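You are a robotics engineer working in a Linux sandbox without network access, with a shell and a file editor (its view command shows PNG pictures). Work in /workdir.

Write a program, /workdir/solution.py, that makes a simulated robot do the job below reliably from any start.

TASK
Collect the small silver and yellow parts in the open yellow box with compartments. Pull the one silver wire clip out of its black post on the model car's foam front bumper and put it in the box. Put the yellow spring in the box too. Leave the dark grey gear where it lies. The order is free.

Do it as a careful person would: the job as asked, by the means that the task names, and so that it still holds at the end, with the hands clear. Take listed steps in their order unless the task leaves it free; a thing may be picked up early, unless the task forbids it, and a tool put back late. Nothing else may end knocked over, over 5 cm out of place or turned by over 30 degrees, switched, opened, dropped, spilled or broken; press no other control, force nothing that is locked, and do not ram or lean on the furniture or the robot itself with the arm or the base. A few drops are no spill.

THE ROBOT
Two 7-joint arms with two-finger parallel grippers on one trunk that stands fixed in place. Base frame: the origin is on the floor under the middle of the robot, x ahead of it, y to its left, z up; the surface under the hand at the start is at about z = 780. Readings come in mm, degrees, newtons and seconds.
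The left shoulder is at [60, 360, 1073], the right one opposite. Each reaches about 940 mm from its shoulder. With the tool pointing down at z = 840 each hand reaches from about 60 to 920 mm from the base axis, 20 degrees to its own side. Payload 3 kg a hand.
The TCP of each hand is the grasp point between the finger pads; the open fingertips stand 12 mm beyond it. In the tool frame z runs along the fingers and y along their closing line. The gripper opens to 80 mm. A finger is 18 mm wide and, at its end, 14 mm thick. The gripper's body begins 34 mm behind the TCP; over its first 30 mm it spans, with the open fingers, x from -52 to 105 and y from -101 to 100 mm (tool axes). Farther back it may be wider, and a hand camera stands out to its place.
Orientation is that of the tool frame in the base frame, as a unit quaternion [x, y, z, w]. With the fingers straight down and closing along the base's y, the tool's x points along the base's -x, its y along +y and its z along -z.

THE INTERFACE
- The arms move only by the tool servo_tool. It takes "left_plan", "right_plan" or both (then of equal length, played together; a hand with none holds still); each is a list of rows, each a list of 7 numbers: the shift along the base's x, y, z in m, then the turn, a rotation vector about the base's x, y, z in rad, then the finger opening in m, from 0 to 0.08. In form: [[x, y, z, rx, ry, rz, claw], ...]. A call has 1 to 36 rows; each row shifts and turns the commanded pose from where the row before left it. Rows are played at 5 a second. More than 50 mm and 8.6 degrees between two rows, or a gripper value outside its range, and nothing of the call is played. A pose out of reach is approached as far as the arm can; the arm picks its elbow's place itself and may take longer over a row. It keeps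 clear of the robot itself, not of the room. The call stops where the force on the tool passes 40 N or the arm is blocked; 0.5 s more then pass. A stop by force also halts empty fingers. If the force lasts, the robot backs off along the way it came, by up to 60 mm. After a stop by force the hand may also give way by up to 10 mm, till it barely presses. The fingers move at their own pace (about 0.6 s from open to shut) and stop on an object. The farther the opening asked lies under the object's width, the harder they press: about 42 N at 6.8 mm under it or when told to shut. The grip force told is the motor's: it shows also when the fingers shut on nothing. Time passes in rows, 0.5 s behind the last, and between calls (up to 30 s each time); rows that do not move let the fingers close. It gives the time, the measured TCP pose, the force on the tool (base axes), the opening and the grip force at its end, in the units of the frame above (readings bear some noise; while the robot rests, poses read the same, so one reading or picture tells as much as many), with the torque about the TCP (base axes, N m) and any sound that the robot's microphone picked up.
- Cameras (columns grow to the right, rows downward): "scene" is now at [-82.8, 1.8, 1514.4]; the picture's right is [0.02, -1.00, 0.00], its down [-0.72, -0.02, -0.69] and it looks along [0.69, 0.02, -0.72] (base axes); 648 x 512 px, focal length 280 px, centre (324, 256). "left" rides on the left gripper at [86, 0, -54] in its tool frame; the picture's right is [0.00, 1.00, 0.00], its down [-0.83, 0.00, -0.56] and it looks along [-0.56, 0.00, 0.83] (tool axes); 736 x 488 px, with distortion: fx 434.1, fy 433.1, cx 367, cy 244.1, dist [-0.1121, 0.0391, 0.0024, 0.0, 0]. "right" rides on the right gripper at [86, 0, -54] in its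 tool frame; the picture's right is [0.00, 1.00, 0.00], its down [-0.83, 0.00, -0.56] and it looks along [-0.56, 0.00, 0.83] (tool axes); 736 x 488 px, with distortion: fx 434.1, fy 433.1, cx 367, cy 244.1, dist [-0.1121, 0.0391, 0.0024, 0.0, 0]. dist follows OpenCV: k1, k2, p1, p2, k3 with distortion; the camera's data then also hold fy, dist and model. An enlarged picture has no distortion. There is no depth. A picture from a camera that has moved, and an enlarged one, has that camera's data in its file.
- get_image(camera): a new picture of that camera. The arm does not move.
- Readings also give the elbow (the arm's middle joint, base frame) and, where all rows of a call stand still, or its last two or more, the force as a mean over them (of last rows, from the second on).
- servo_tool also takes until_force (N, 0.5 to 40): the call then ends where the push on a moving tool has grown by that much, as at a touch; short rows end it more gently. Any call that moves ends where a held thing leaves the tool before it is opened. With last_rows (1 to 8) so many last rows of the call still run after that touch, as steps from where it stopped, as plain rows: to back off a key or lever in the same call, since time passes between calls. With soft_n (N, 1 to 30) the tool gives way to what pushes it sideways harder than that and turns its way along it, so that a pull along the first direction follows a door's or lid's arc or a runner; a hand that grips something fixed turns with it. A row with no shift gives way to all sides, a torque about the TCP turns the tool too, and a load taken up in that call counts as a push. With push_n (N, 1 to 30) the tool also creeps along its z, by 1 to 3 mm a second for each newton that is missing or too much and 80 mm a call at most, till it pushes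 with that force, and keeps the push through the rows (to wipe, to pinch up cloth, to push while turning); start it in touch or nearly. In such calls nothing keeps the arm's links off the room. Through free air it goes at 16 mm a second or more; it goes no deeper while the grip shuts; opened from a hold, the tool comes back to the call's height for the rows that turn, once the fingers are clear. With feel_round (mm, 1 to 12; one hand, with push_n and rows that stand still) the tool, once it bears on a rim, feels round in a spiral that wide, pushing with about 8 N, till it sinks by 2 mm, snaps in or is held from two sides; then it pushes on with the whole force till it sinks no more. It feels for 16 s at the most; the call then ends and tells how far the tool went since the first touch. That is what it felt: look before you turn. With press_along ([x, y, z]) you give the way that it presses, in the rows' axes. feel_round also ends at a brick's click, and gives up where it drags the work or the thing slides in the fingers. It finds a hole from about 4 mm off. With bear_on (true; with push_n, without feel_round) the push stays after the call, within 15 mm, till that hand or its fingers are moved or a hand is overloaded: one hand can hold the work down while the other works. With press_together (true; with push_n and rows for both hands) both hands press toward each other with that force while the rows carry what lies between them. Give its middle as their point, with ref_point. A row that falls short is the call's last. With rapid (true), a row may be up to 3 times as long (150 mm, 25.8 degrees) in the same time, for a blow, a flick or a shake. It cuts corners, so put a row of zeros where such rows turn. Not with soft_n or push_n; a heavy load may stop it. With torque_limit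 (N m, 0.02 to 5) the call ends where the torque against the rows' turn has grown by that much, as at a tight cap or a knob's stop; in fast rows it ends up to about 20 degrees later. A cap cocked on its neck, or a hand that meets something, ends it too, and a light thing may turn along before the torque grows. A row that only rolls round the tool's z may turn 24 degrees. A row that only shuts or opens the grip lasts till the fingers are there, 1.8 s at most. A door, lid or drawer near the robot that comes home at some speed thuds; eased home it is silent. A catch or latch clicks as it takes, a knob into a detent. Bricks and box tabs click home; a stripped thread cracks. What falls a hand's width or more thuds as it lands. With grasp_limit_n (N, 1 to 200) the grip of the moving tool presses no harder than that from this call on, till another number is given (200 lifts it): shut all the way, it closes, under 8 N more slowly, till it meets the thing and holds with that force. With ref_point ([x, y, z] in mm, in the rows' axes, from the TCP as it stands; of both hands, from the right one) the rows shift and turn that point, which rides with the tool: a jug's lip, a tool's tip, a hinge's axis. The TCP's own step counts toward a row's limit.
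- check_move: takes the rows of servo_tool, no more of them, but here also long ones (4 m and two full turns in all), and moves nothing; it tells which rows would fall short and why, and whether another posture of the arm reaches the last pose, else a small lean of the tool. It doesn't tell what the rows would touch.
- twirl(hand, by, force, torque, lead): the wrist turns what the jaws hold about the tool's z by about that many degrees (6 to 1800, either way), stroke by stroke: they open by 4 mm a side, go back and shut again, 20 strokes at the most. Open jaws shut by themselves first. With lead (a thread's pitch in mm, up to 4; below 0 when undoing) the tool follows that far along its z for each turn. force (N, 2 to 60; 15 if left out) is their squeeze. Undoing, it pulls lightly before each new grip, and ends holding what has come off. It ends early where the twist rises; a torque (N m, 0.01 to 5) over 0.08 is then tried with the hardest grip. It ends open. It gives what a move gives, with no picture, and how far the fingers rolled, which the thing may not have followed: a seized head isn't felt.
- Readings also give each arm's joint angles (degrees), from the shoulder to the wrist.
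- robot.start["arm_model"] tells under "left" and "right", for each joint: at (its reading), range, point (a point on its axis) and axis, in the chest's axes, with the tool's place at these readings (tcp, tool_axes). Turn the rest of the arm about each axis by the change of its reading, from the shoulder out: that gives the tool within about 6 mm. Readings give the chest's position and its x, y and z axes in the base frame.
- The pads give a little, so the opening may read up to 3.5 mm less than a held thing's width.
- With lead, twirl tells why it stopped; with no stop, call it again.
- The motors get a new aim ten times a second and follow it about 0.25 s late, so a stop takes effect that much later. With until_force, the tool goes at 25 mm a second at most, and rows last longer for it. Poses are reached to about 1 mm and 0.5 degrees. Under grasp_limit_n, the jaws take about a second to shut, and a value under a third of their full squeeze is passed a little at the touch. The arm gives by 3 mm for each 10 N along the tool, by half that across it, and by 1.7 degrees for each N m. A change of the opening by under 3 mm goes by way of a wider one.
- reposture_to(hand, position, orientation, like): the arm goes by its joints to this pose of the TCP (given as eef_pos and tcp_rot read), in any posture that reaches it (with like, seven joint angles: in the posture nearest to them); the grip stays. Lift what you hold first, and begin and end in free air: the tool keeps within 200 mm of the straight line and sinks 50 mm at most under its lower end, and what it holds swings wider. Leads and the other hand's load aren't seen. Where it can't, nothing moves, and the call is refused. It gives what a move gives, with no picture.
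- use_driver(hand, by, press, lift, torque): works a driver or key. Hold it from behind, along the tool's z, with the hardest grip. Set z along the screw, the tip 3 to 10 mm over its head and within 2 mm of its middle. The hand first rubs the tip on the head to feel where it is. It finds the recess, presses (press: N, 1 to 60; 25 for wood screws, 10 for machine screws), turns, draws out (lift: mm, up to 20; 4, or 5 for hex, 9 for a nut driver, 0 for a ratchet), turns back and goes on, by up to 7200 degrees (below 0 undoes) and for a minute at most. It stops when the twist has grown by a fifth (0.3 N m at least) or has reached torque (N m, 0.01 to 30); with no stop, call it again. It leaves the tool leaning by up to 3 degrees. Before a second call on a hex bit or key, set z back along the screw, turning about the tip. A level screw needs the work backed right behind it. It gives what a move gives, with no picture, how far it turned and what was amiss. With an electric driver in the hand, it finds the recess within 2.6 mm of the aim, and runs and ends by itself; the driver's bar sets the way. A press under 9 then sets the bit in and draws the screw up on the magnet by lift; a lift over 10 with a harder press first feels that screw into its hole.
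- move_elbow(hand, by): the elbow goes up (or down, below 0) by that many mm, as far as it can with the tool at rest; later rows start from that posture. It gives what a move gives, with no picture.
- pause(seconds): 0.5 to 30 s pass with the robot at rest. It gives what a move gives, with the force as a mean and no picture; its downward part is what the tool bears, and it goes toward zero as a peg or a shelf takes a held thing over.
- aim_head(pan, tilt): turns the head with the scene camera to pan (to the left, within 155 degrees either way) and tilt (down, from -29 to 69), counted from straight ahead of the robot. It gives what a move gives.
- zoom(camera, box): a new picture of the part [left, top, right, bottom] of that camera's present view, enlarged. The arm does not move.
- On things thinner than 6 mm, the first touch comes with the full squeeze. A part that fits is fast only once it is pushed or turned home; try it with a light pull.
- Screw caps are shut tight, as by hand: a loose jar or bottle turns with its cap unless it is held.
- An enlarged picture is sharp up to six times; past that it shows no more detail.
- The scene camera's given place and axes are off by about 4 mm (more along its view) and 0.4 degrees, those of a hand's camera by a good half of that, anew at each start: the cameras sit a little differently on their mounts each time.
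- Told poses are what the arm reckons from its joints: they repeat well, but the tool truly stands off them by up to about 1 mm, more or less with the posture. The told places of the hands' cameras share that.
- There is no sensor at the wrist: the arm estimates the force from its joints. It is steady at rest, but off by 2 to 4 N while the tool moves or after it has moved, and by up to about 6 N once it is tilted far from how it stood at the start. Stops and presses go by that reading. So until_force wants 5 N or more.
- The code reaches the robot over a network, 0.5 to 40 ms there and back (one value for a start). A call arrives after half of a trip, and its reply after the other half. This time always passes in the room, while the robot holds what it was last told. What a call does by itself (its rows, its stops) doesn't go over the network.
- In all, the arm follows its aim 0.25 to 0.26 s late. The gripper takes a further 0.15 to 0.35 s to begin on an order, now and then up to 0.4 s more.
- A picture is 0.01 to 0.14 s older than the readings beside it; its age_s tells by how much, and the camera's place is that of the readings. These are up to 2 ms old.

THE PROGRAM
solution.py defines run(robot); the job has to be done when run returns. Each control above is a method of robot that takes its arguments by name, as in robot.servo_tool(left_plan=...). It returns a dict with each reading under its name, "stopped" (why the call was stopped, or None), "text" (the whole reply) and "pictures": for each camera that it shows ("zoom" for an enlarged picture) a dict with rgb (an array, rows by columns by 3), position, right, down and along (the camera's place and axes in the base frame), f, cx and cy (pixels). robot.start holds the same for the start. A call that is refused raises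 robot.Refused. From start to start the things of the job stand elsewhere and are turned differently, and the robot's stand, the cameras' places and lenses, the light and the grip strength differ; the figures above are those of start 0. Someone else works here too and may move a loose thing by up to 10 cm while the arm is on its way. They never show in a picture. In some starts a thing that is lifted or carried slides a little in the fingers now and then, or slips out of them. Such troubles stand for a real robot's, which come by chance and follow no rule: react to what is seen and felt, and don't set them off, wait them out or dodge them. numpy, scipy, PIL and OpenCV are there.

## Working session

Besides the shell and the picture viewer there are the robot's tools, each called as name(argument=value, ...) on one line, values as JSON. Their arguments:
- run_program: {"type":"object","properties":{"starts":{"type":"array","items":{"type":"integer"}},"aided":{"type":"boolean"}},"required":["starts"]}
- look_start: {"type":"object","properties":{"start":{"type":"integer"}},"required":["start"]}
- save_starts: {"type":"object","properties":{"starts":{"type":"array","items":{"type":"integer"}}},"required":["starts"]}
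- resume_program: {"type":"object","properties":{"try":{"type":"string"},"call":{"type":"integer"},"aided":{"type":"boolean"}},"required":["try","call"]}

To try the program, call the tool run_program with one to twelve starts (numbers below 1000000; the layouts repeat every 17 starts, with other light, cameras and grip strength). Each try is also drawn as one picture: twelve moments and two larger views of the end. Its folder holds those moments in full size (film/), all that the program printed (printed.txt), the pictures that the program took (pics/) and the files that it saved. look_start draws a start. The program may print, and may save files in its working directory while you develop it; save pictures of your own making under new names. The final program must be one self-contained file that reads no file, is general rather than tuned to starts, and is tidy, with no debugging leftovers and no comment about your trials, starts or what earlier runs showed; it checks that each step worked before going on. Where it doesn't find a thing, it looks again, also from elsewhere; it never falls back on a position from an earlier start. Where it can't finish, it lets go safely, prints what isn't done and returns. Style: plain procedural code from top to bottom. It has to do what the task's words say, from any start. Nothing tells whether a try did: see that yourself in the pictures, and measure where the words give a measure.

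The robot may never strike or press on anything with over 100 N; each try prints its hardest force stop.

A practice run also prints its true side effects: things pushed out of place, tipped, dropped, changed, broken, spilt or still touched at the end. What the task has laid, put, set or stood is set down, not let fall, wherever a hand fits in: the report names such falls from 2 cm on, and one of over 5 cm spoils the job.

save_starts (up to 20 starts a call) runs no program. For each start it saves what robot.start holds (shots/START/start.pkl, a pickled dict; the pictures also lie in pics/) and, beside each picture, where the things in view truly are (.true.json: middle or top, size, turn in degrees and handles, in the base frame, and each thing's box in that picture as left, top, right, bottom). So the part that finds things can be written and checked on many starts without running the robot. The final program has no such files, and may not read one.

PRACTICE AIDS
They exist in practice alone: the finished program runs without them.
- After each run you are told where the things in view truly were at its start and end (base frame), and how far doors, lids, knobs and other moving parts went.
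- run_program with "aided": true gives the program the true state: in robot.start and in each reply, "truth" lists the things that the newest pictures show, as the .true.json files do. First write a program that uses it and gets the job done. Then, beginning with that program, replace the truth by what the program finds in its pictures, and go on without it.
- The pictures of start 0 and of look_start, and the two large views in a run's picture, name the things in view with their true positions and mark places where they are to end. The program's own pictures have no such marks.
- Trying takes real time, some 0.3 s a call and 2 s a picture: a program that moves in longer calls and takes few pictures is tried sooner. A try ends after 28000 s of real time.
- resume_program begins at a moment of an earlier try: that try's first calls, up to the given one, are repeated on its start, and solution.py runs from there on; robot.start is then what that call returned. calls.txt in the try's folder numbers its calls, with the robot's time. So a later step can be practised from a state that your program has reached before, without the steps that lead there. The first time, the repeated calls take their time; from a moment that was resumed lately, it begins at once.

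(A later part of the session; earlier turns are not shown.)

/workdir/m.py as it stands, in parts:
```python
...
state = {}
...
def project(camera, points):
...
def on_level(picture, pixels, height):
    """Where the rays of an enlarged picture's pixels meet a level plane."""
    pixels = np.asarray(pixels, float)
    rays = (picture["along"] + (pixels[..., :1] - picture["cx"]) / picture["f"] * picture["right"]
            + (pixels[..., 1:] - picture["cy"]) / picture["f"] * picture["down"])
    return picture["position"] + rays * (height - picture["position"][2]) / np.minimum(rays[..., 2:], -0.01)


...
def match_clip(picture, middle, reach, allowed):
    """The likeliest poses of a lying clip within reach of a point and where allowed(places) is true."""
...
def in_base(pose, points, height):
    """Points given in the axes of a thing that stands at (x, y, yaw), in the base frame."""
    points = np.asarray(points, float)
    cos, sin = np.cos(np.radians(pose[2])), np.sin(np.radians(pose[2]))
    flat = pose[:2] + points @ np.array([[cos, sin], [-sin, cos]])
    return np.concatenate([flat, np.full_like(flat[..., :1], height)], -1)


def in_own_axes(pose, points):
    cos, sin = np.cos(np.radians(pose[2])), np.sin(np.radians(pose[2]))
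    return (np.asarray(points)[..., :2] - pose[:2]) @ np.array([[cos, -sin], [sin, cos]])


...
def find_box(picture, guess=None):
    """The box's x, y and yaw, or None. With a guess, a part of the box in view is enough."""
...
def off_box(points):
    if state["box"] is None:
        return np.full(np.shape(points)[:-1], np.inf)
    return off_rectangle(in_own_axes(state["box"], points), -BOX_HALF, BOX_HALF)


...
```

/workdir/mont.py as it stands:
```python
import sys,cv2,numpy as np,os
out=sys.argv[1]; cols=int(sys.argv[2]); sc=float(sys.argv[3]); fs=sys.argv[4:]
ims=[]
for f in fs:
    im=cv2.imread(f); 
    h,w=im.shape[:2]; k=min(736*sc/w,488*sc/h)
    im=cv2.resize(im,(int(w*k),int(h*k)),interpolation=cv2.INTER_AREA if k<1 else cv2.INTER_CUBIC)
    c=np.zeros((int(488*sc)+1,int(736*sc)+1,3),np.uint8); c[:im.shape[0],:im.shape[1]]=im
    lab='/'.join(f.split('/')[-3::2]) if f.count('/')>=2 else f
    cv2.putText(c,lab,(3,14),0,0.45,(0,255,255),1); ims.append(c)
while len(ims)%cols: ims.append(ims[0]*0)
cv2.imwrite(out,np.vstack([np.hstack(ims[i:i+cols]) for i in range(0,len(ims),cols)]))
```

```bash
cd /workdir && python3 - <<'E'
import numpy as np
D={77:((389,305,-29),(410,245,787),(401,258,797)),78:((391,5,128),(399,41,785),(374,-14,806)),79:((408,225,-18),(439,178,785),(409,245,806)),80:((428,-19,-13),(463,-57,785),(426,2,806)),81:((488,160,118),(503,194,785),(470,143,806)),82:((499,105,-84),(477,65,787),(519,113,806)),83:((389,187,-39),(400,128,785),(396,208,806)),84:((361,-12,-80),(332,-53,785),(379,-2,806)),85:((382,7,-89),(355,-37,785),(402,13,806)),86:((479,201,88),(519,245,785),(460,195,806)),87:((407,228,-42),(411,184,785),(417,250,806)),88:((416,-99,-144),(370,-104,785),(436,-116,806))}
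for s,(b,c,p) in D.items():
    a=np.radians(b[2]);R=np.array([[np.cos(a),np.sin(a)],[-np.sin(a),np.cos(a)]])
    print(s,'clip',np.round(R@(np.array(c[:2])-b[:2])),c[2],'spring',np.round(R@(np.array(p[:2])-b[:2])),p[2])
E
for s in $(seq 77 88); do echo "== $s: printed: $(cat runs/064_start$s/printed.txt | head -3)"; done; for s in 77 80 82; do ls runs/064_start$s/pics | grep png | sed 's/_zoom.png//' | tr '\n' ' '; echo; done; awk 'NR>=22{printf "%s:%s ",$1,substr($4,1,2)}' runs/064_start82/calls.txt
```

```text
77 clip [ 47. -42.] 787 spring [ 33. -35.] 797
78 clip [ 23. -28.] 785 spring [-5. 25.] 806
79 clip [ 44. -35.] 785 spring [-5. 19.] 806
80 clip [ 43. -29.] 785 spring [-7. 20.] 806
81 clip [ 23. -29.] 785 spring [-7. 24.] 806
82 clip [ 37. -26.] 787 spring [-6. 21.] 806
83 clip [ 46. -39.] 785 spring [-8. 21.] 806
84 clip [ 35. -36.] 785 spring [-7. 19.] 806
85 clip [ 44. -28.] 785 spring [-6. 20.] 806
86 clip [ 45. -38.] 785 spring [-7. 19.] 806
87 clip [ 32. -30.] 785 spring [-7. 23.] 806
88 clip [ 40. -23.] 785 spring [-6. 26.] 806
== 77: printed: 
== 78: printed: 
== 79: printed: 
== 80: printed: 
== 81: printed: 
== 82: printed: 
== 83: printed: 
== 84: printed: 
== 85: printed: 
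== 86: printed: 
== 87: printed: 
== 88: printed: 
000_left.png 000_right.png 000_scene.png 005_scene.png 006 007 011 015 020 023 026 043 055 057 060 061 066 072 078 096 097 102 108 114 128 137 
000_left.png 000_right.png 000_scene.png 005_scene.png 006 007 012 018 023 026 029 047 049 051 054 058 060 063 065 070 072 079 100 102 107 112 115 121 123 134 139 148 150 153 154 158 164 170 183 192 
000_left.png 000_right.png 000_scene.png 005_scene.png 006 007 012 015 020 024 027 046 049 051 053 057 060 062 064 069 071 075 081 083 090 092 104 108 118 121 123 127 129 132 134 154 159 163 167 172 176 181 185 187 192 196 201 207 212 218 222 228 233 239 244 249 255 262 267 269 271 273 277 279 281 286 290 293 296 300 303 307 310 314 319 321 325 329 334 338 340 344 349 353 357 361 366 372 376 382 386 392 397 402 407 412 417 425 429 431 433 437 439 441 443 448 452 455 458 461 464 469 472 475 480 482 486 490 494 499 501 505 509 513 517 521 526 532 536 542 546 551 557 562 566 571 577 584 588 590 592 594 598 600 602 604 606 607 612 617 623 634 642 
22:pa 23:zo 24:se 25:se 26:se 27:se 28:se 29:se 30:se 31:se 32:se 33:se 34:se 35:ch 36:se 37:pa 38:zo 39:pa 40:zo 41:pa 42:zo 43:pa 44:zo 45:ch 46:se 47:pa 48:zo 49:pa 50:zo 51:pa 52:zo 53:pa 54:zo 55:ch 56:se 57:pa 58:zo 59:pa 60:zo 61:ch 62:se 63:pa 64:zo 65:ch 66:se 67:se 68:pa 69:zo 70:pa 71:zo 72:ch 73:se 74:se 75:se 76:pa 77:zo 78:pa 79:zo 80:ch 81:se 82:se 83:se 84:se 85:se 86:se 87:pa 88:zo 89:ch 90:se 91:pa 92:zo 93:se 94:se 95:se 96:se 97:ch 98:se 99:pa 100:zo 101:pa 102:zo 103:pa 104:zo 105:ch 106:se 107:pa 108:zo 109:pa 110:zo 111:pa 112:zo 113:pa 114:zo 115:se 116:se 117:se 118:se 119:se 120:se 121:se 122:se 123:se 124:se 125:se 126:se 127:ch 128:se 129:pa 130:zo 131:ch 132:se 133:pa 134:zo 135:ch 136:se 137:pa 138:zo 139:ch 140:se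 141:pa 142:zo 143:ch 144:se 145:pa 146:zo 147:ch 148:se 149:pa 150:zo 151:ch 152:se 153:pa 154:zo 155:ch 156:se 157:pa 158:zo 159:pa 160:zo 161:ch 162:se 163:pa 164:zo 165:ch 166:se 167:pa 168:zo 169:ch 170:se 171:pa 172:zo 173:ch 174:ch 175:ch 176:se 177:pa 178:zo 179:ch 180:se 181:pa 182:zo 183:ch 184:ch 185:ch 186:se 187:pa 188:zo 189:ch 190:se 191:pa 192:zo 193:se 194:ch 195:se 196:pa 197:zo 198:se 199:ch 200:se 201:pa 202:zo 203:ch 204:ch 205:se 206:pa 207:zo 208:ch 209:se 210:pa 211:zo 212:se 213:ch 214:se 215:pa 216:zo 217:se 218:ch 219:se 220:pa 221:zo 222:se 223:ch 224:ch 225:ch 226:se 227:pa 228:zo 229:ch 230:se 231:pa 232:zo 233:pa 234:zo 235:pa 236:zo 237:pa 238:zo 239:ch 240:se 241:pa 242:zo 243:pa 244:zo 245:pa 246:zo 247:se 248:se 249:pa 250:zo 251:se 252:se 253:pa 254:zo 255:se 256:pa 257:zo 258:se 259:pa 260:zo 261:se 262:se 263:zo 264:se 265:pa 266:zo 267:se 268:se 269:pa 270:zo 271:se 272:pa 273:zo 274:se 275:pa 276:zo 277:ch 278:se 279:se 280:pa 281:zo 282:pa 283:zo 284:ch 285:se 286:pa 287:zo 288:ch 289:se 290:pa 291:zo 292:ch 293:se 294:pa 295:zo 296:ch 297:se 298:pa 299:zo 300:pa 301:zo 302:ch 303:se 304:pa 305:zo 306:ch 307:se 308:pa 309:zo 310:ch 311:se 312:pa 313:zo 314:ch 315:se 316:pa 317:zo 318:ch 319:se 320:pa 321:zo 322:ch 323:se 324:pa 325:zo 326:ch 327:ch 328:ch 329:se 330:pa 331:zo 332:ch 333:se 334:pa 335:zo 336:ch 337:ch 338:ch 339:se 340:pa 341:zo 342:ch 343:se 344:pa 345:zo 346:se 347:ch 348:se 349:pa 350:zo 351:se 352:ch 353:se 354:pa 355:zo 356:ch 357:ch 358:se 359:pa 360:zo 361:ch 362:se 363:pa 364:zo 365:se 366:ch 367:se 368:pa 369:zo 370:se 371:ch 372:se 373:pa 374:zo 375:se 376:ch 377:ch 378:ch 379:se 380:pa 381:zo 382:ch 383:se 384:pa 385:zo 386:pa 387:zo 388:pa 389:zo 390:ch 391:se 392:pa 393:zo 394:pa 395:zo 396:pa 397:zo 398:pa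 399:zo 400:se 401:se 402:pa 403:zo 404:se 405:se 406:pa 407:zo 408:se 409:pa 410:zo 411:se 412:pa 413:zo 414:se 415:se 416:zo 417:se 418:pa 419:zo 420:se 421:se 422:pa 423:zo 424:se 425:pa 426:zo 427:se 428:pa 429:zo 430:ch 431:se 432:se 433:pa 434:zo 435:pa 436:zo 437:ch 438:se 439:pa 440:zo 441:ch 442:se 443:pa 444:zo 445:ch 446:se 447:pa 448:zo 449:ch 450:se 451:pa 452:zo 453:pa 454:zo 455:ch 456:se 457:pa 458:zo 459:ch 460:se 461:pa 462:zo 463:ch 464:se 465:pa 466:zo 467:ch 468:se 469:pa 470:zo 471:ch 472:se 473:pa 474:zo 475:ch 476:se 477:pa 478:zo 479:ch 480:ch 481:ch 482:se 483:pa 484:zo 485:ch 486:se 487:pa 488:zo 489:ch 490:ch 491:ch 492:se 493:pa 494:zo 495:ch 496:se 497:pa 498:zo 499:se 500:ch 501:se 502:pa 503:zo 504:se 505:ch 506:se 507:pa 508:zo 509:ch 510:ch 511:se 512:pa 513:zo 514:ch 515:se 516:pa 517:zo 518:se 519:ch 520:se 521:pa 522:zo 523:se 524:ch 525:se 526:pa 527:zo 528:se 529:ch 530:ch 531:ch 532:se 533:pa 534:zo 535:ch 536:se 537:pa 538:zo 539:pa 540:zo 541:pa 542:zo 543:pa 544:zo 545:ch 546:se 547:pa 548:zo 549:pa 550:zo 551:pa 552:zo 553:pa 554:zo 555:se 556:zo 557:zo 558:ch 559:se 560:pa 561:zo 562:ch 563:se 564:se 565:pa 566:zo 567:ch 568:se 569:se 570:se 571:pa 572:zo 573:ch 574:se 575:se 576:se 577:se 578:se 579:se 580:ch 581:se 582:pa 583:zo 584:se 585:se 586:se 587:se 588:ch 589:se 590:pa 591:zo 592:se 
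```

View /workdir/runs/064_start82/film.png

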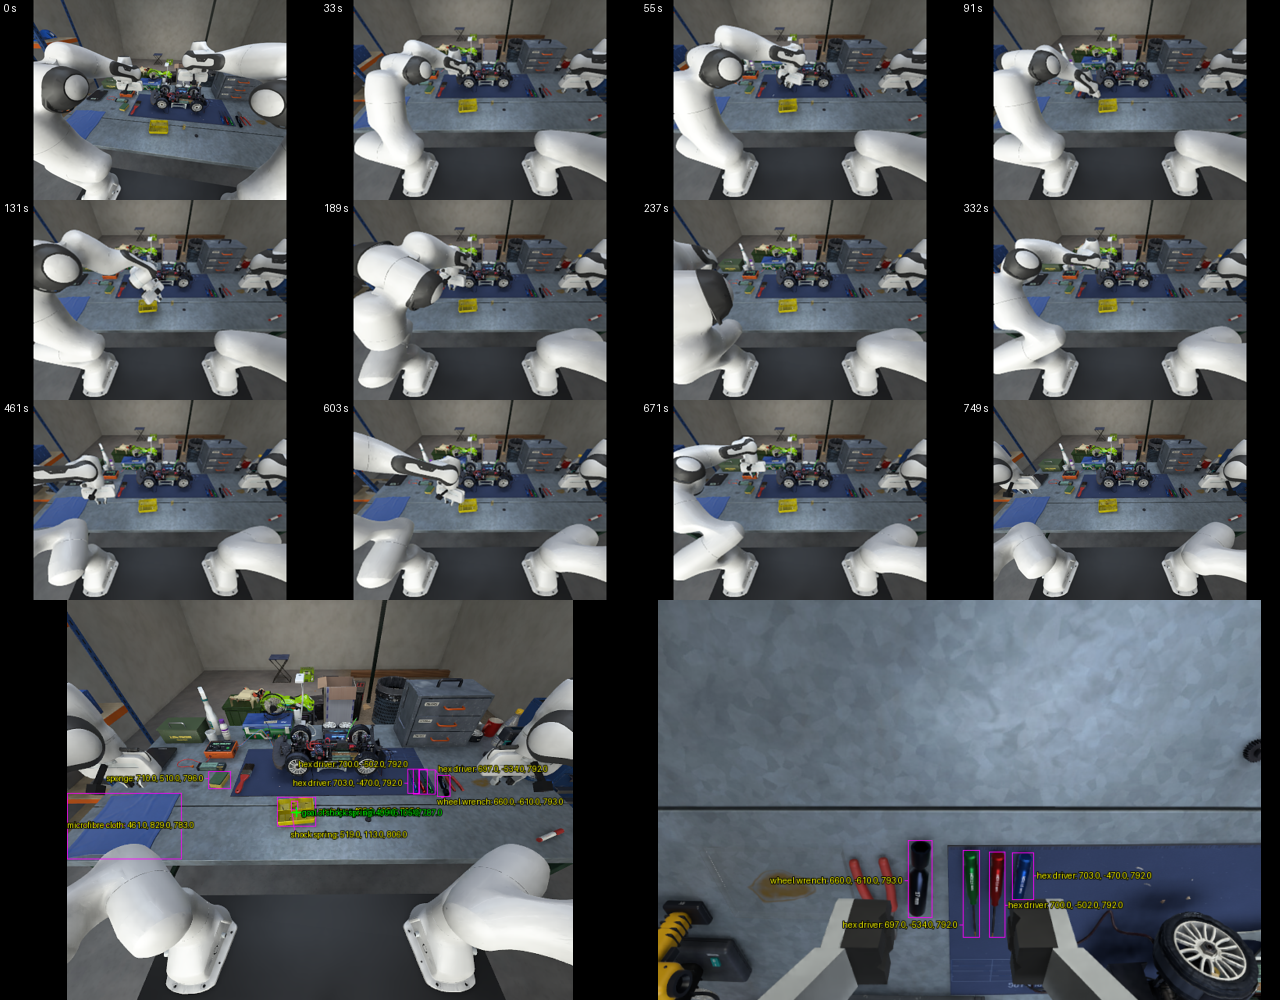

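```bash
cd /workdir && f(){ s=$1; shift; for n in "$@"; do echo runs/064_start$s/pics/${n}_zoom.png; done; }; python3 mont.py v/a.png 5 0.42 $(f 82 071 092 104 108 118 121 123 127 129 132 134 267 269 277 279 588 590 598 600 642)
```

```text
(no output)
```

View /workdir/v/a.png

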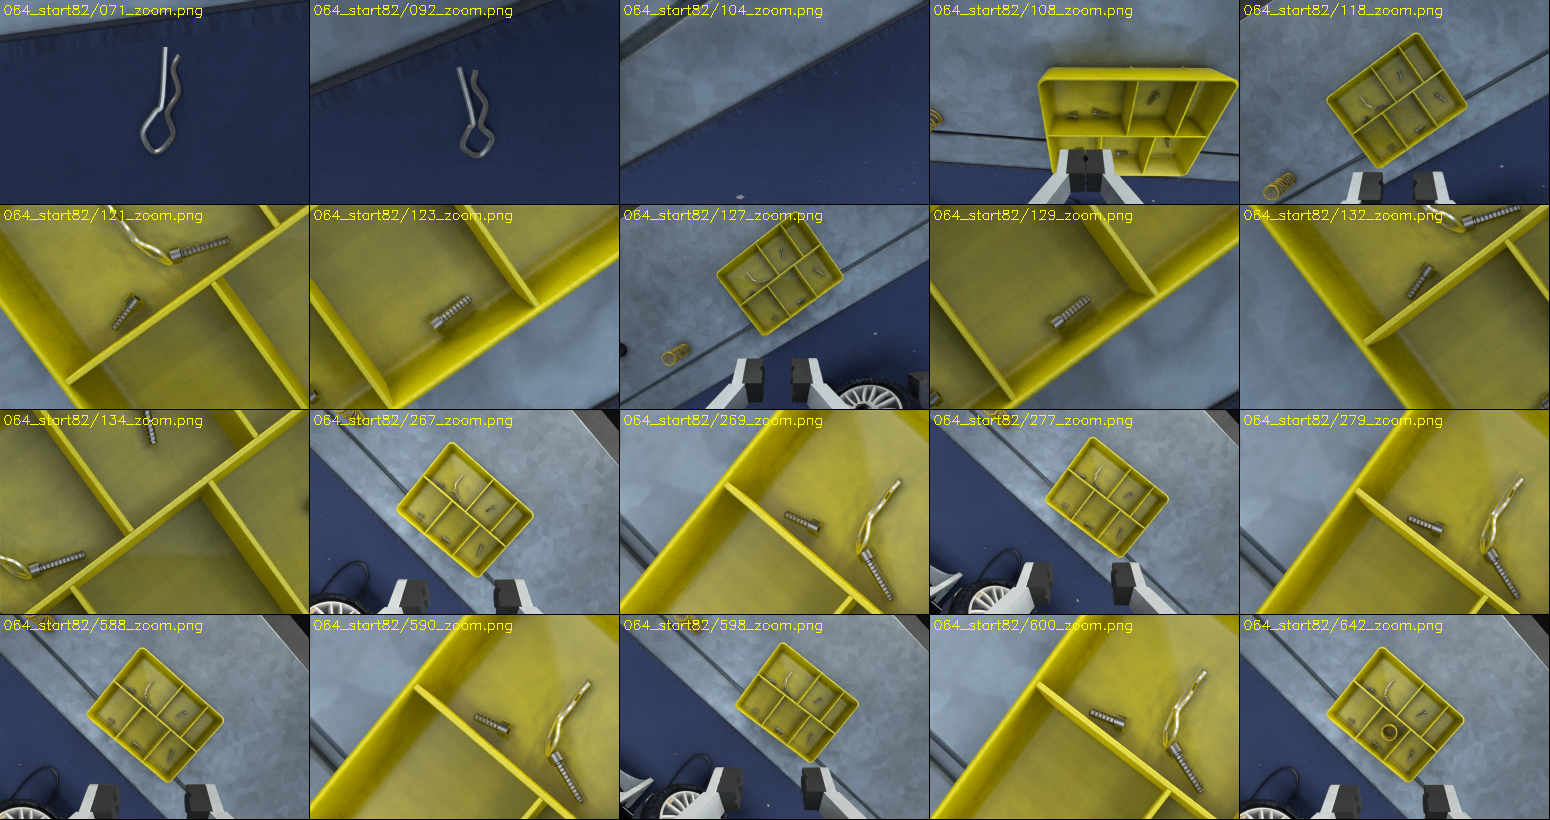

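```bash
cd /workdir && cat pl.py | head -40; cat runs/064_start82/pics/118_zoom.json; ls runs | grep -c start; ls runs | awk -F_ '{print $1}' | sort | uniq -c | awk '{printf "%s:%s ",$2,$1}'; nproc; f(){ s=$1; shift; for n in "$@"; do echo runs/064_start$s/pics/${n}_zoom.png; done; }; python3 mont.py v/a.png 4 0.5 $(f 82 592 594 602 604) $(f 77 057 078 097 137) $(f 80 065 107 150 192)
```

```text
import glob, re, sys
for f in sorted(glob.glob(sys.argv[1] + '/log.txt')):
    L = open(f).read().split('\n'); out = []; on = False; last = None
    for l in L:
        if l.strip().startswith('fit_loop'): on = True
        if on and l.startswith('#'):
            w, g = re.search(r' w ([0-9.]+) ([0-9.]+)', l).groups()
            if float(w) < 14 or 'left the tool' in l:
                out.append(f"{w}/{float(g):.0f}" + ('POP' if 'pop' in l else '') + ('SLIP' if 'left the tool' in l else ''))
        if l.startswith('RES') or l.strip().startswith('pull_clip'): out.append(' '.join(l.split()[:3]))
        if l.startswith('END'): out.append(re.search(r"'body clip': \(([^)]*)\)", l).group(1) if 'body clip' in l else '')
    print(f.split('/')[-2], ' '.join(out))
{"position": [490.7, 110.0, 1083.3], "right": [0.4951, 0.8689, 0.0061], "down": [0.8631, -0.4927, 0.1106], "along": [0.0991, -0.0495, -0.9938], "f": 459.9, "cx": 372.1, "cy": 282.0, "age_s": 0.028}191
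002:1 003:1 004:1 005:1 006:1 007:3 008:3 009:8 010:1 011:1 012:4 013:1 014:1 015:5 016:1 017:1 018:3 019:3 020:12 021:1 022:1 023:6 024:1 025:1 026:1 027:4 028:1 029:1 030:1 031:3 032:3 033:3 034:4 035:4 036:12 037:4 038:3 039:6 040:1 041:1 042:1 043:1 044:1 045:1 046:1 047:1 048:1 049:12 050:12 051:1 052:1 053:1 054:1 055:1 056:1 057:1 058:1 059:1 060:2 061:8 062:3 063:12 064:12 2
```

View /workdir/v/a.png

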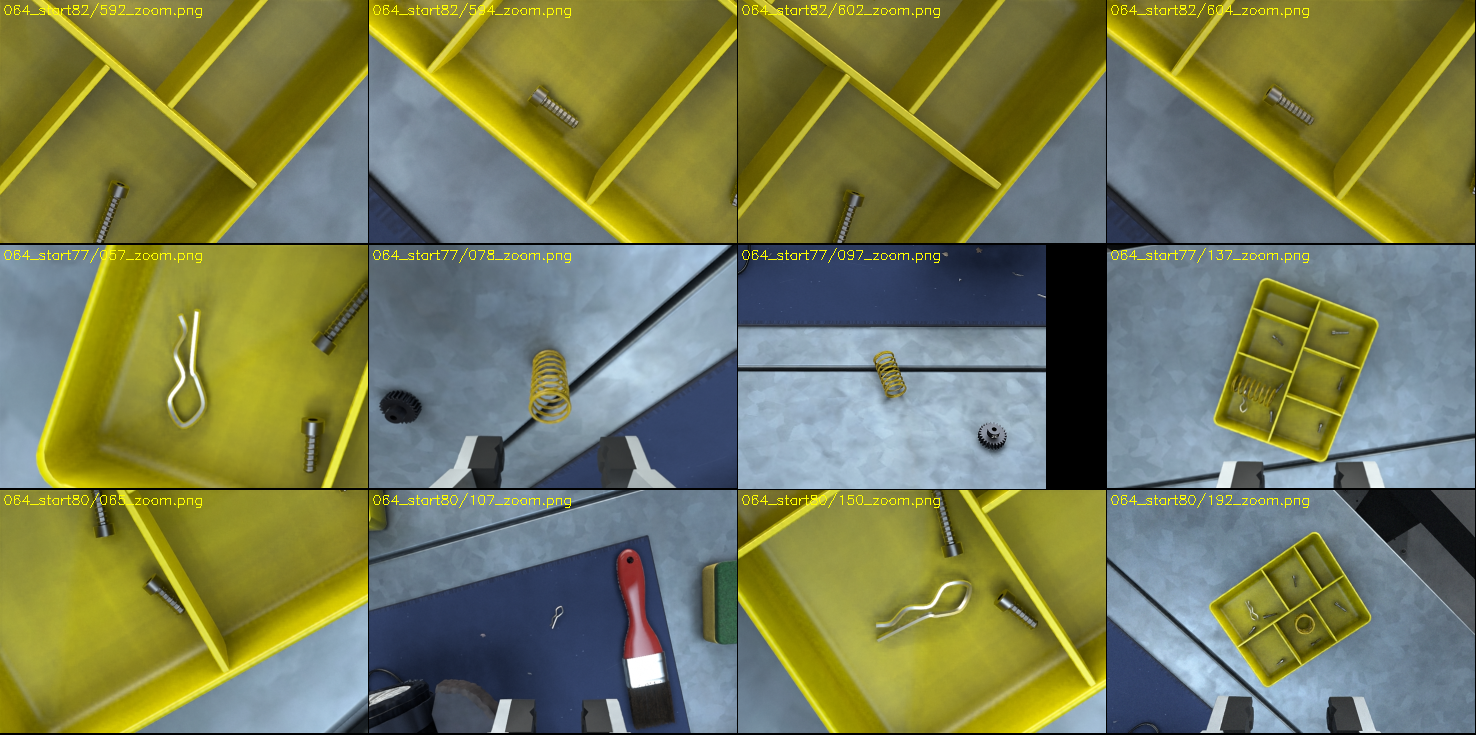

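```bash
cd /workdir && cat > t29.py <<'E'
import glob, json, pickle, sys, cv2, numpy as np, m
from multiprocessing import Pool
def load(f):
    c=json.load(open(f[:-4]+'.json'))
    p={k:(np.array(v) if isinstance(v,list) else v) for k,v in c.items()}
    p['rgb']=cv2.imread(f)[:,:,::-1].copy()
    return p
def one(d):
    out=[];cur=None
    for f in sorted(glob.glob(d+'/pics/*_zoom.png')):
        c=json.load(open(f[:-4]+'.json'))
        if c['position'][2]>1200 or c['position'][2]<1030: cur=None; continue
        if cur is not None and c['f']>1500 and np.linalg.norm(np.array(c['position'])-cur['pos'])<1:
            cur['fine'].append(f); continue
        cur=None
        if c['f']>900 or c['along'][2]>-0.9: continue
        p=load(f)
        try: b=m.find_box(p)
        except Exception as e: b=None
        if b is None: continue
        mid=m.on_level(p,np.array([368,244.]),783)
        if np.linalg.norm(mid[:2]-b[:2])>50: continue
        cur={'f':f,'box':b,'pos':np.array(c['position']),'fine':[]}; out.append(cur)
    return out
if __name__=='__main__':
    ds=sorted(d for r in ('036','049','050','063','064') for d in glob.glob(f'runs/{r}_start*'))
    with Pool(2) as P: R=P.map(one,ds)
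    R=[x for r in R for x in r]
    pickle.dump(R,open('v/boxset.pkl','wb')); print(len(R),sum(len(x['fine']) for x in R))
E
time python3 t29.py
```

```text
225 163
real	0m37.692s
user	1m8.096s
sys	0m2.845s
```

```bash
cd /workdir && cat > t30.py <<'E'
import pickle, sys, cv2, numpy as np, m
from t29 import load
R=pickle.load(open('v/boxset.pkl','rb'))
R=[x for x in R]
ims=[]
for i,x in enumerate(R):
    p=load(x['f']); G=np.stack(np.meshgrid(np.arange(-80,80,1/1.1),np.arange(-64,64,1/1.1),indexing='xy'),-1)
    px=m.project(p,m.in_base(x['box'],G,m.BOX_FLOOR+1)).astype(np.float32)
    im=cv2.remap(p['rgb'],px,None,cv2.INTER_LINEAR)[:,:,::-1].copy()
    cv2.putText(im,f"{i} {x['f'].split('/')[1][9:]}/{x['f'].split('/')[-1][:3]} {len(x['fine'])}",(2,11),0,0.38,(255,255,255),1)
    ims.append(im)
for k in range(0,len(ims),81):
    part=ims[k:k+81]
    while len(part)%9: part.append(part[0]*0)
    cv2.imwrite(f'v/box{k//81}.png',np.vstack([np.hstack(part[i:i+9]) for i in range(0,len(part),9)]))
E
python3 t30.py; ls v/box*.png
```

```text
v/box0.png
v/box1.png
v/box2.png
```

View /workdir/v/box2.png

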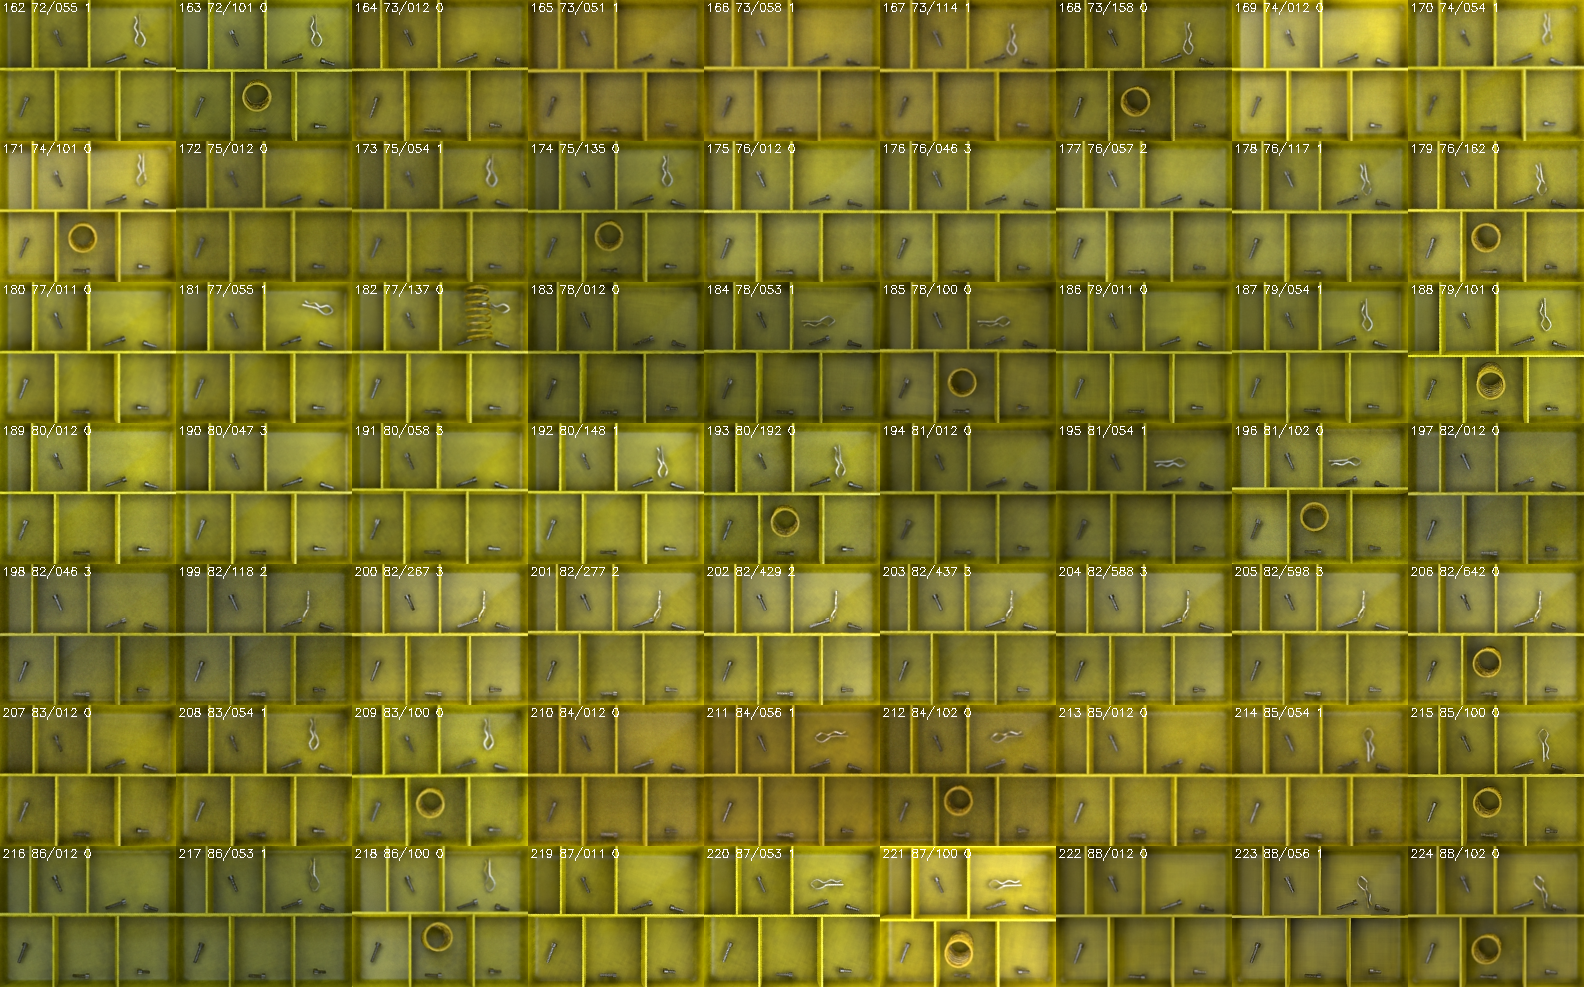

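```bash
cd /workdir && cat > t31.py <<'E'
import pickle, sys, cv2, numpy as np, m
from t29 import load
from multiprocessing import Pool
R=pickle.load(open('v/boxset.pkl','rb'))
FLAT=m.CLIP_RESTS
def pale(p):
    rgb=p['rgb'].astype(np.float32)
    return {**p,'rgb':np.repeat(rgb[:,:,2:],3,2)}
def one(i):
    x=R[i]; p=load(x['f']); m.state.update(box=x['box'],car=None)
    mid=np.r_[x['box'][:2],m.BOX_FLOOR]; al=lambda pl: m.off_box(pl)==0
    out={}
    for name,rests in (('flat',FLAT),('edge',((90,0,0),(-90,0,0)))):
        m.CLIP_RESTS=rests
        ps=m.match_clip(p,mid,95,al)[:3]
        out[name]=[(round(float(q['match']),2),tuple(np.round(m.in_own_axes(x['box'],q['at'])).astype(int))) for q in ps]
    m.CLIP_RESTS=FLAT
    out['fine']=[]
    for f in x['fine']:
        q=load(f); c=m.on_level(q,np.array([368,244.]),m.BOX_FLOOR)
        r=m.match_clip(q,c,8,al)[0]
        out['fine'].append((round(float(r['match']),2),tuple(np.round(m.in_own_axes(x['box'],r['at'])).astype(int))))
    return out
if __name__=='__main__':
    with Pool(2) as P: O=P.map(one,range(len(R)))
    pickle.dump(O,open('v/boxscores.pkl','wb'))
E
time OMP_NUM_THREADS=1 python3 t31.py
```

```text
real	5m9.379s
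user	9m46.206s
sys	0m7.588s
```

View /workdir/v/box0.png

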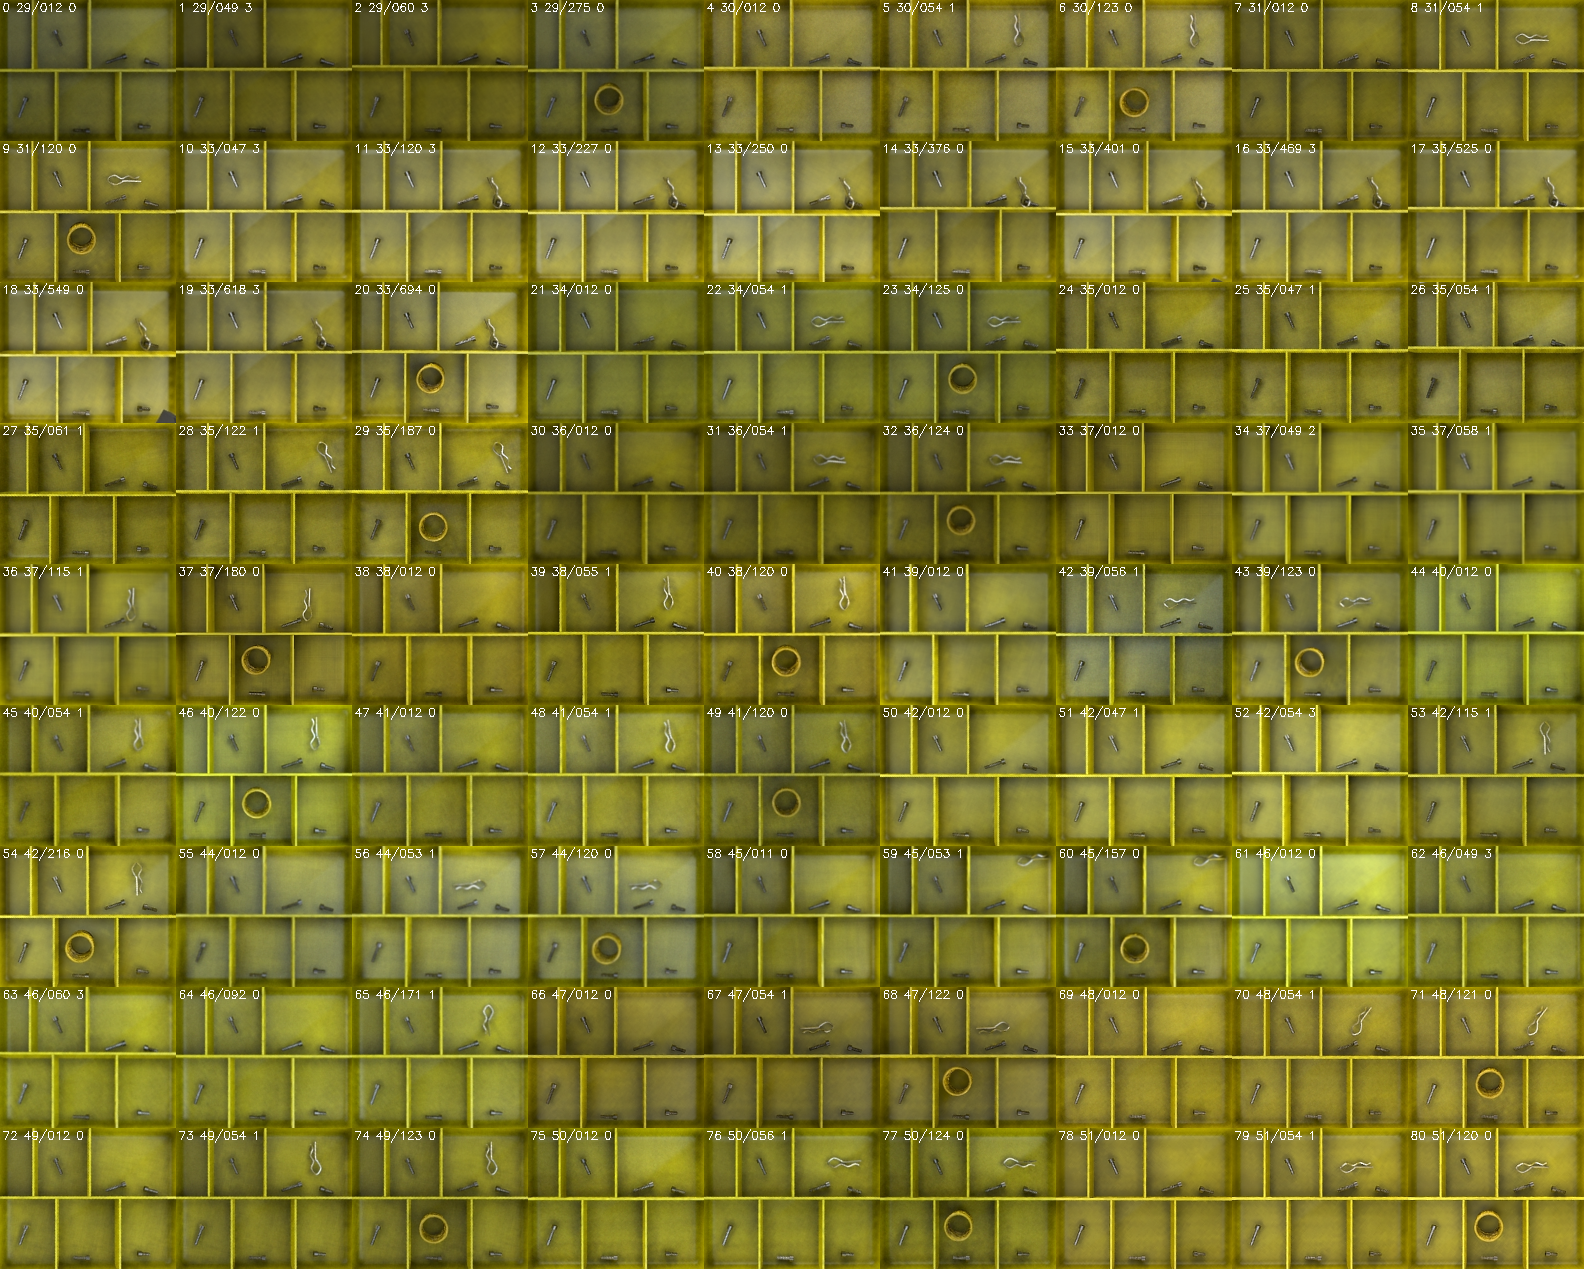

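View /workdir/v/box1.png

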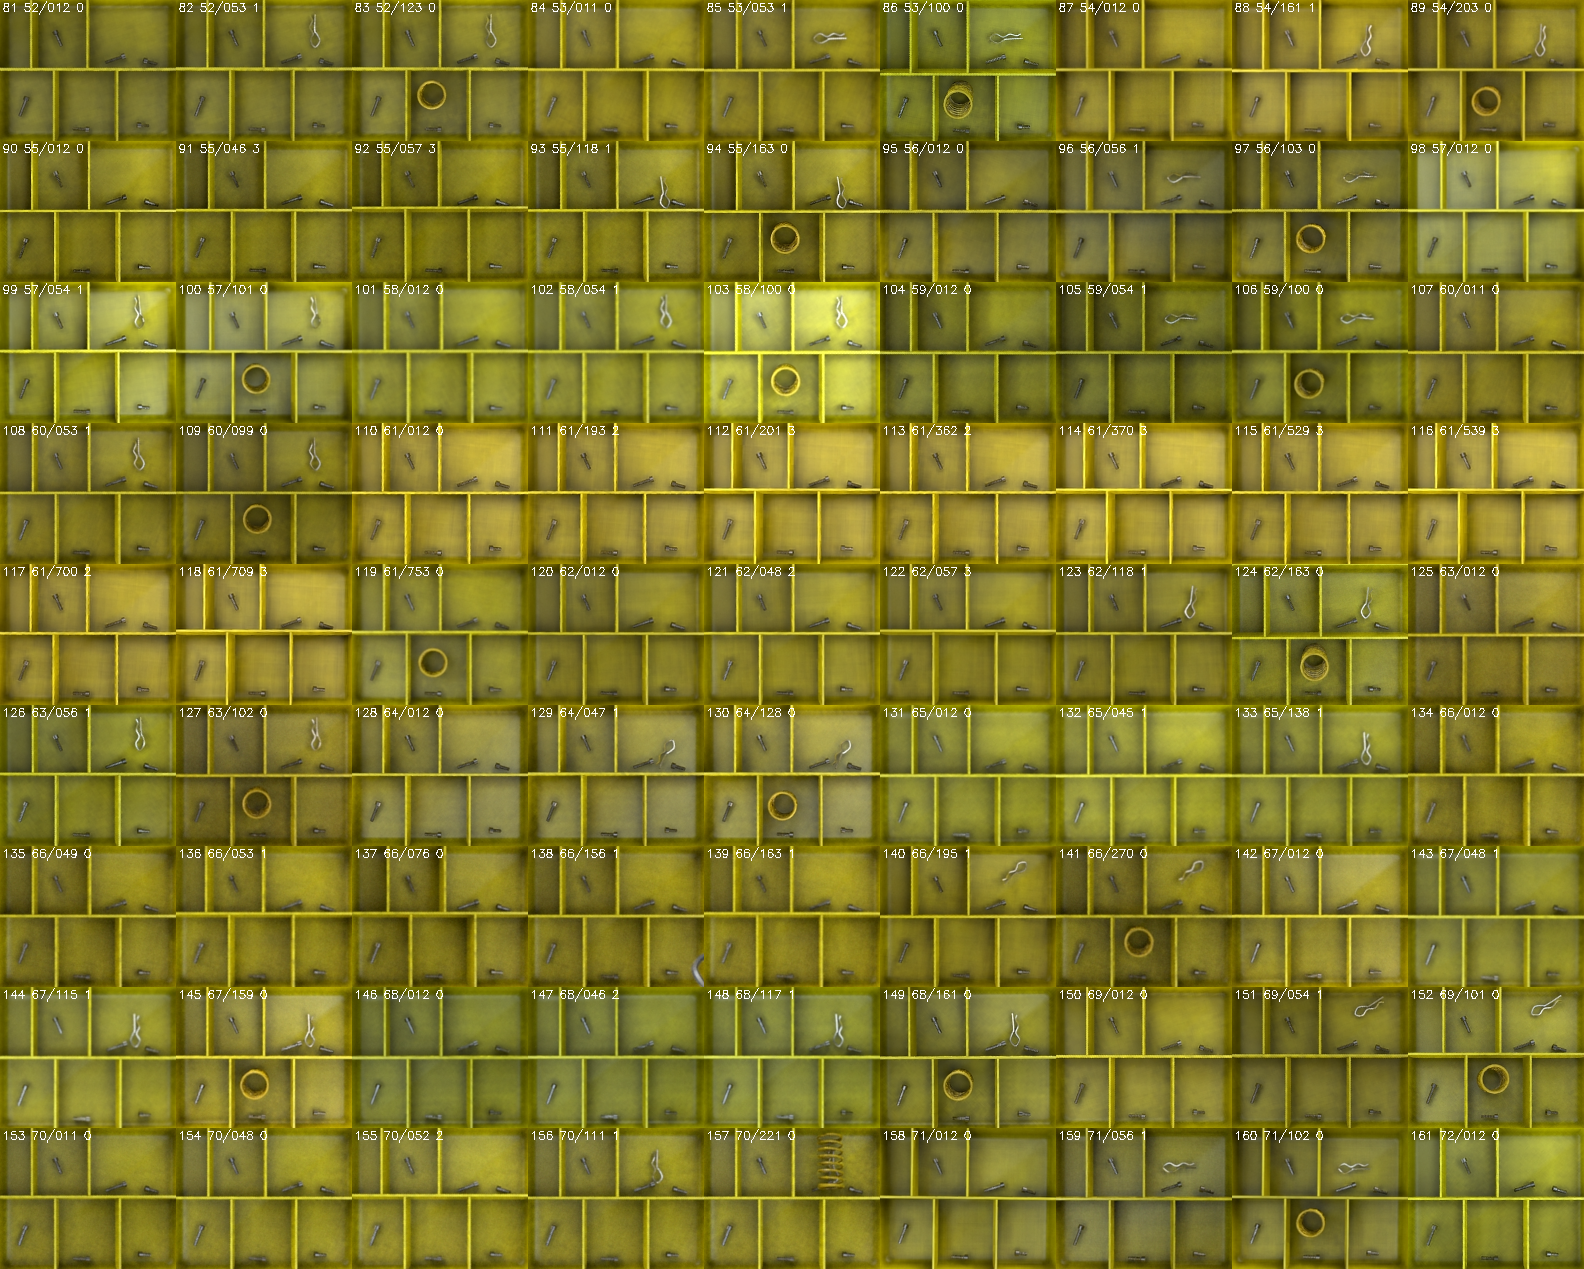

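```bash
cd /workdir && cat > t32.py <<'E'
import pickle, numpy as np
R=pickle.load(open('v/boxset.pkl','rb')); O=pickle.load(open('v/boxscores.pkl','rb'))
POS={5,6,8,9,*range(11,21),22,23,28,29,31,32,36,37,39,40,42,43,45,46,48,49,53,54,56,57,59,60,65,67,68,70,71,73,74,76,77,79,80,82,83,85,86,88,89,93,94,96,97,99,100,102,103,105,106,108,109,123,124,126,127,129,130,133,140,141,144,145,148,149,151,152,156,157,159,160,162,163,167,168,170,171,173,174,178,179,181,182,184,185,187,188,192,193,195,196,*range(199,207),208,209,211,212,214,215,217,218,220,221,223,224}
if __name__=='__main__':
    def eff(o):
        best=0
        for s,at in o['fine']:
            c=min(o['flat'],key=lambda q:np.hypot(q[1][0]-at[0],q[1][1]-at[1]))
            best=max(best,s,(s+c[0])/2)
        return best
    for name,sel in (('neg',lambda i:i not in POS),('pos',lambda i:i in POS)):
        idx=[i for i in range(len(R)) if sel(i)]
        print(name,len(idx))
        print(' coarse flat',np.round(np.percentile([O[i]['flat'][0][0] for i in idx],[0,5,25,50,75,95,100]),2))
        print(' coarse edge',np.round(np.percentile([O[i]['edge'][0][0] for i in idx],[0,5,25,50,75,95,100]),2))
        e=[(round(eff(O[i]),2),i) for i in idx if O[i]['fine']]
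        print(' final',sorted(e)[-12:] if name=='neg' else sorted(e)[:16])
    for i in (11,129,199,200,204,205): print(i,O[i])
E
python3 t32.py
```

```text
neg 101
 coarse flat [0.37 0.39 0.43 0.46 0.5  0.53 0.63]
 coarse edge [0.73 0.74 0.77 0.8  0.83 0.88 0.92]
 final [(0.46, 136), (0.46, 155), (0.47, 1), (0.47, 112), (0.47, 116), (0.48, 62), (0.5, 52), (0.5, 147), (0.5, 166), (0.51, 2), (0.52, 191), (0.55, 91)]
pos 124
 coarse flat [0.38 0.51 0.78 0.9  0.94 0.96 0.98]
 coarse edge [0.68 0.75 0.78 0.81 0.83 0.88 0.91]
 final [(0.4, 199), (0.45, 16), (0.51, 202), (0.51, 203), (0.51, 204), (0.53, 205), (0.54, 19), (0.55, 200), (0.55, 201), (0.56, 11), (0.8, 129), (0.81, 159), (0.82, 93), (0.86, 67), (0.87, 59), (0.88, 42)]
11 {'flat': [(0.64, (np.int64(62), np.int64(-2))), (0.43, (np.int64(-59), np.int64(-1))), (0.41, (np.int64(0), np.int64(57)))], 'edge': [(0.8, (np.int64(28), np.int64(16))), (0.76, (np.int64(65), np.int64(-4))), (0.76, (np.int64(-51), np.int64(-21)))], 'fine': [(0.49, (np.int64(61), np.int64(-2))), (0.37, (np.int64(-58), np.int64(-1))), (0.34, (np.int64(-9), np.int64(-1)))]}
129 {'flat': [(0.68, (np.int64(45), np.int64(-20))), (0.43, (np.int64(25), np.int64(52))), (0.4, (np.int64(25), np.int64(13)))], 'edge': [(0.79, (np.int64(68), np.int64(-3))), (0.74, (np.int64(-31), np.int64(51))), (0.72, (np.int64(0), np.int64(-49)))], 'fine': [(0.8, (np.int64(44), np.int64(-19)))]}
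199 {'flat': [(0.43, (np.int64(63), np.int64(-2))), (0.41, (np.int64(0), np.int64(-47))), (0.41, (np.int64(-58), np.int64(-1)))], 'edge': [(0.84, (np.int64(39), np.int64(-26))), (0.84, (np.int64(-31), np.int64(50))), (0.79, (np.int64(-30), np.int64(20)))], 'fine': [(0.37, (np.int64(47), np.int64(-1))), (0.32, (np.int64(-11), np.int64(57)))]}
200 {'flat': [(0.57, (np.int64(63), np.int64(-3))), (0.41, (np.int64(-59), np.int64(-1))), (0.39, (np.int64(-1), np.int64(-56)))], 'edge': [(0.85, (np.int64(-10), np.int64(-1))), (0.8, (np.int64(59), np.int64(-1))), (0.75, (np.int64(-59), np.int64(0)))], 'fine': [(0.54, (np.int64(61), np.int64(-1))), (0.29, (np.int64(-58), np.int64(0))), (0.31, (np.int64(-12), np.int64(57)))]}
204 {'flat': [(0.51, (np.int64(63), np.int64(-3))), (0.41, (np.int64(-59), np.int64(-1))), (0.4, (np.int64(-11), np.int64(57)))], 'edge': [(0.83, (np.int64(38), np.int64(-24))), (0.8, (np.int64(-22), np.int64(-1))), (0.74, (np.int64(27), np.int64(46)))], 'fine': [(0.5, (np.int64(61), np.int64(-1))), (0.27, (np.int64(-59), np.int64(0))), (0.37, (np.int64(-12), np.int64(57)))]}
205 {'flat': [(0.53, (np.int64(60), np.int64(-3))), (0.45, (np.int64(-69), np.int64(-3))), (0.42, (np.int64(-10), np.int64(57)))], 'edge': [(0.82, (np.int64(66), np.int64(-5))), (0.73, (np.int64(-73), np.int64(-2))), (0.71, (np.int64(25), np.int64(18)))], 'fine': [(0.53, (np.int64(64), np.int64(-2))), (0.35, (np.int64(-59), np.int64(-2))), (0.3, (np.int64(-12), np.int64(56)))]}
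```

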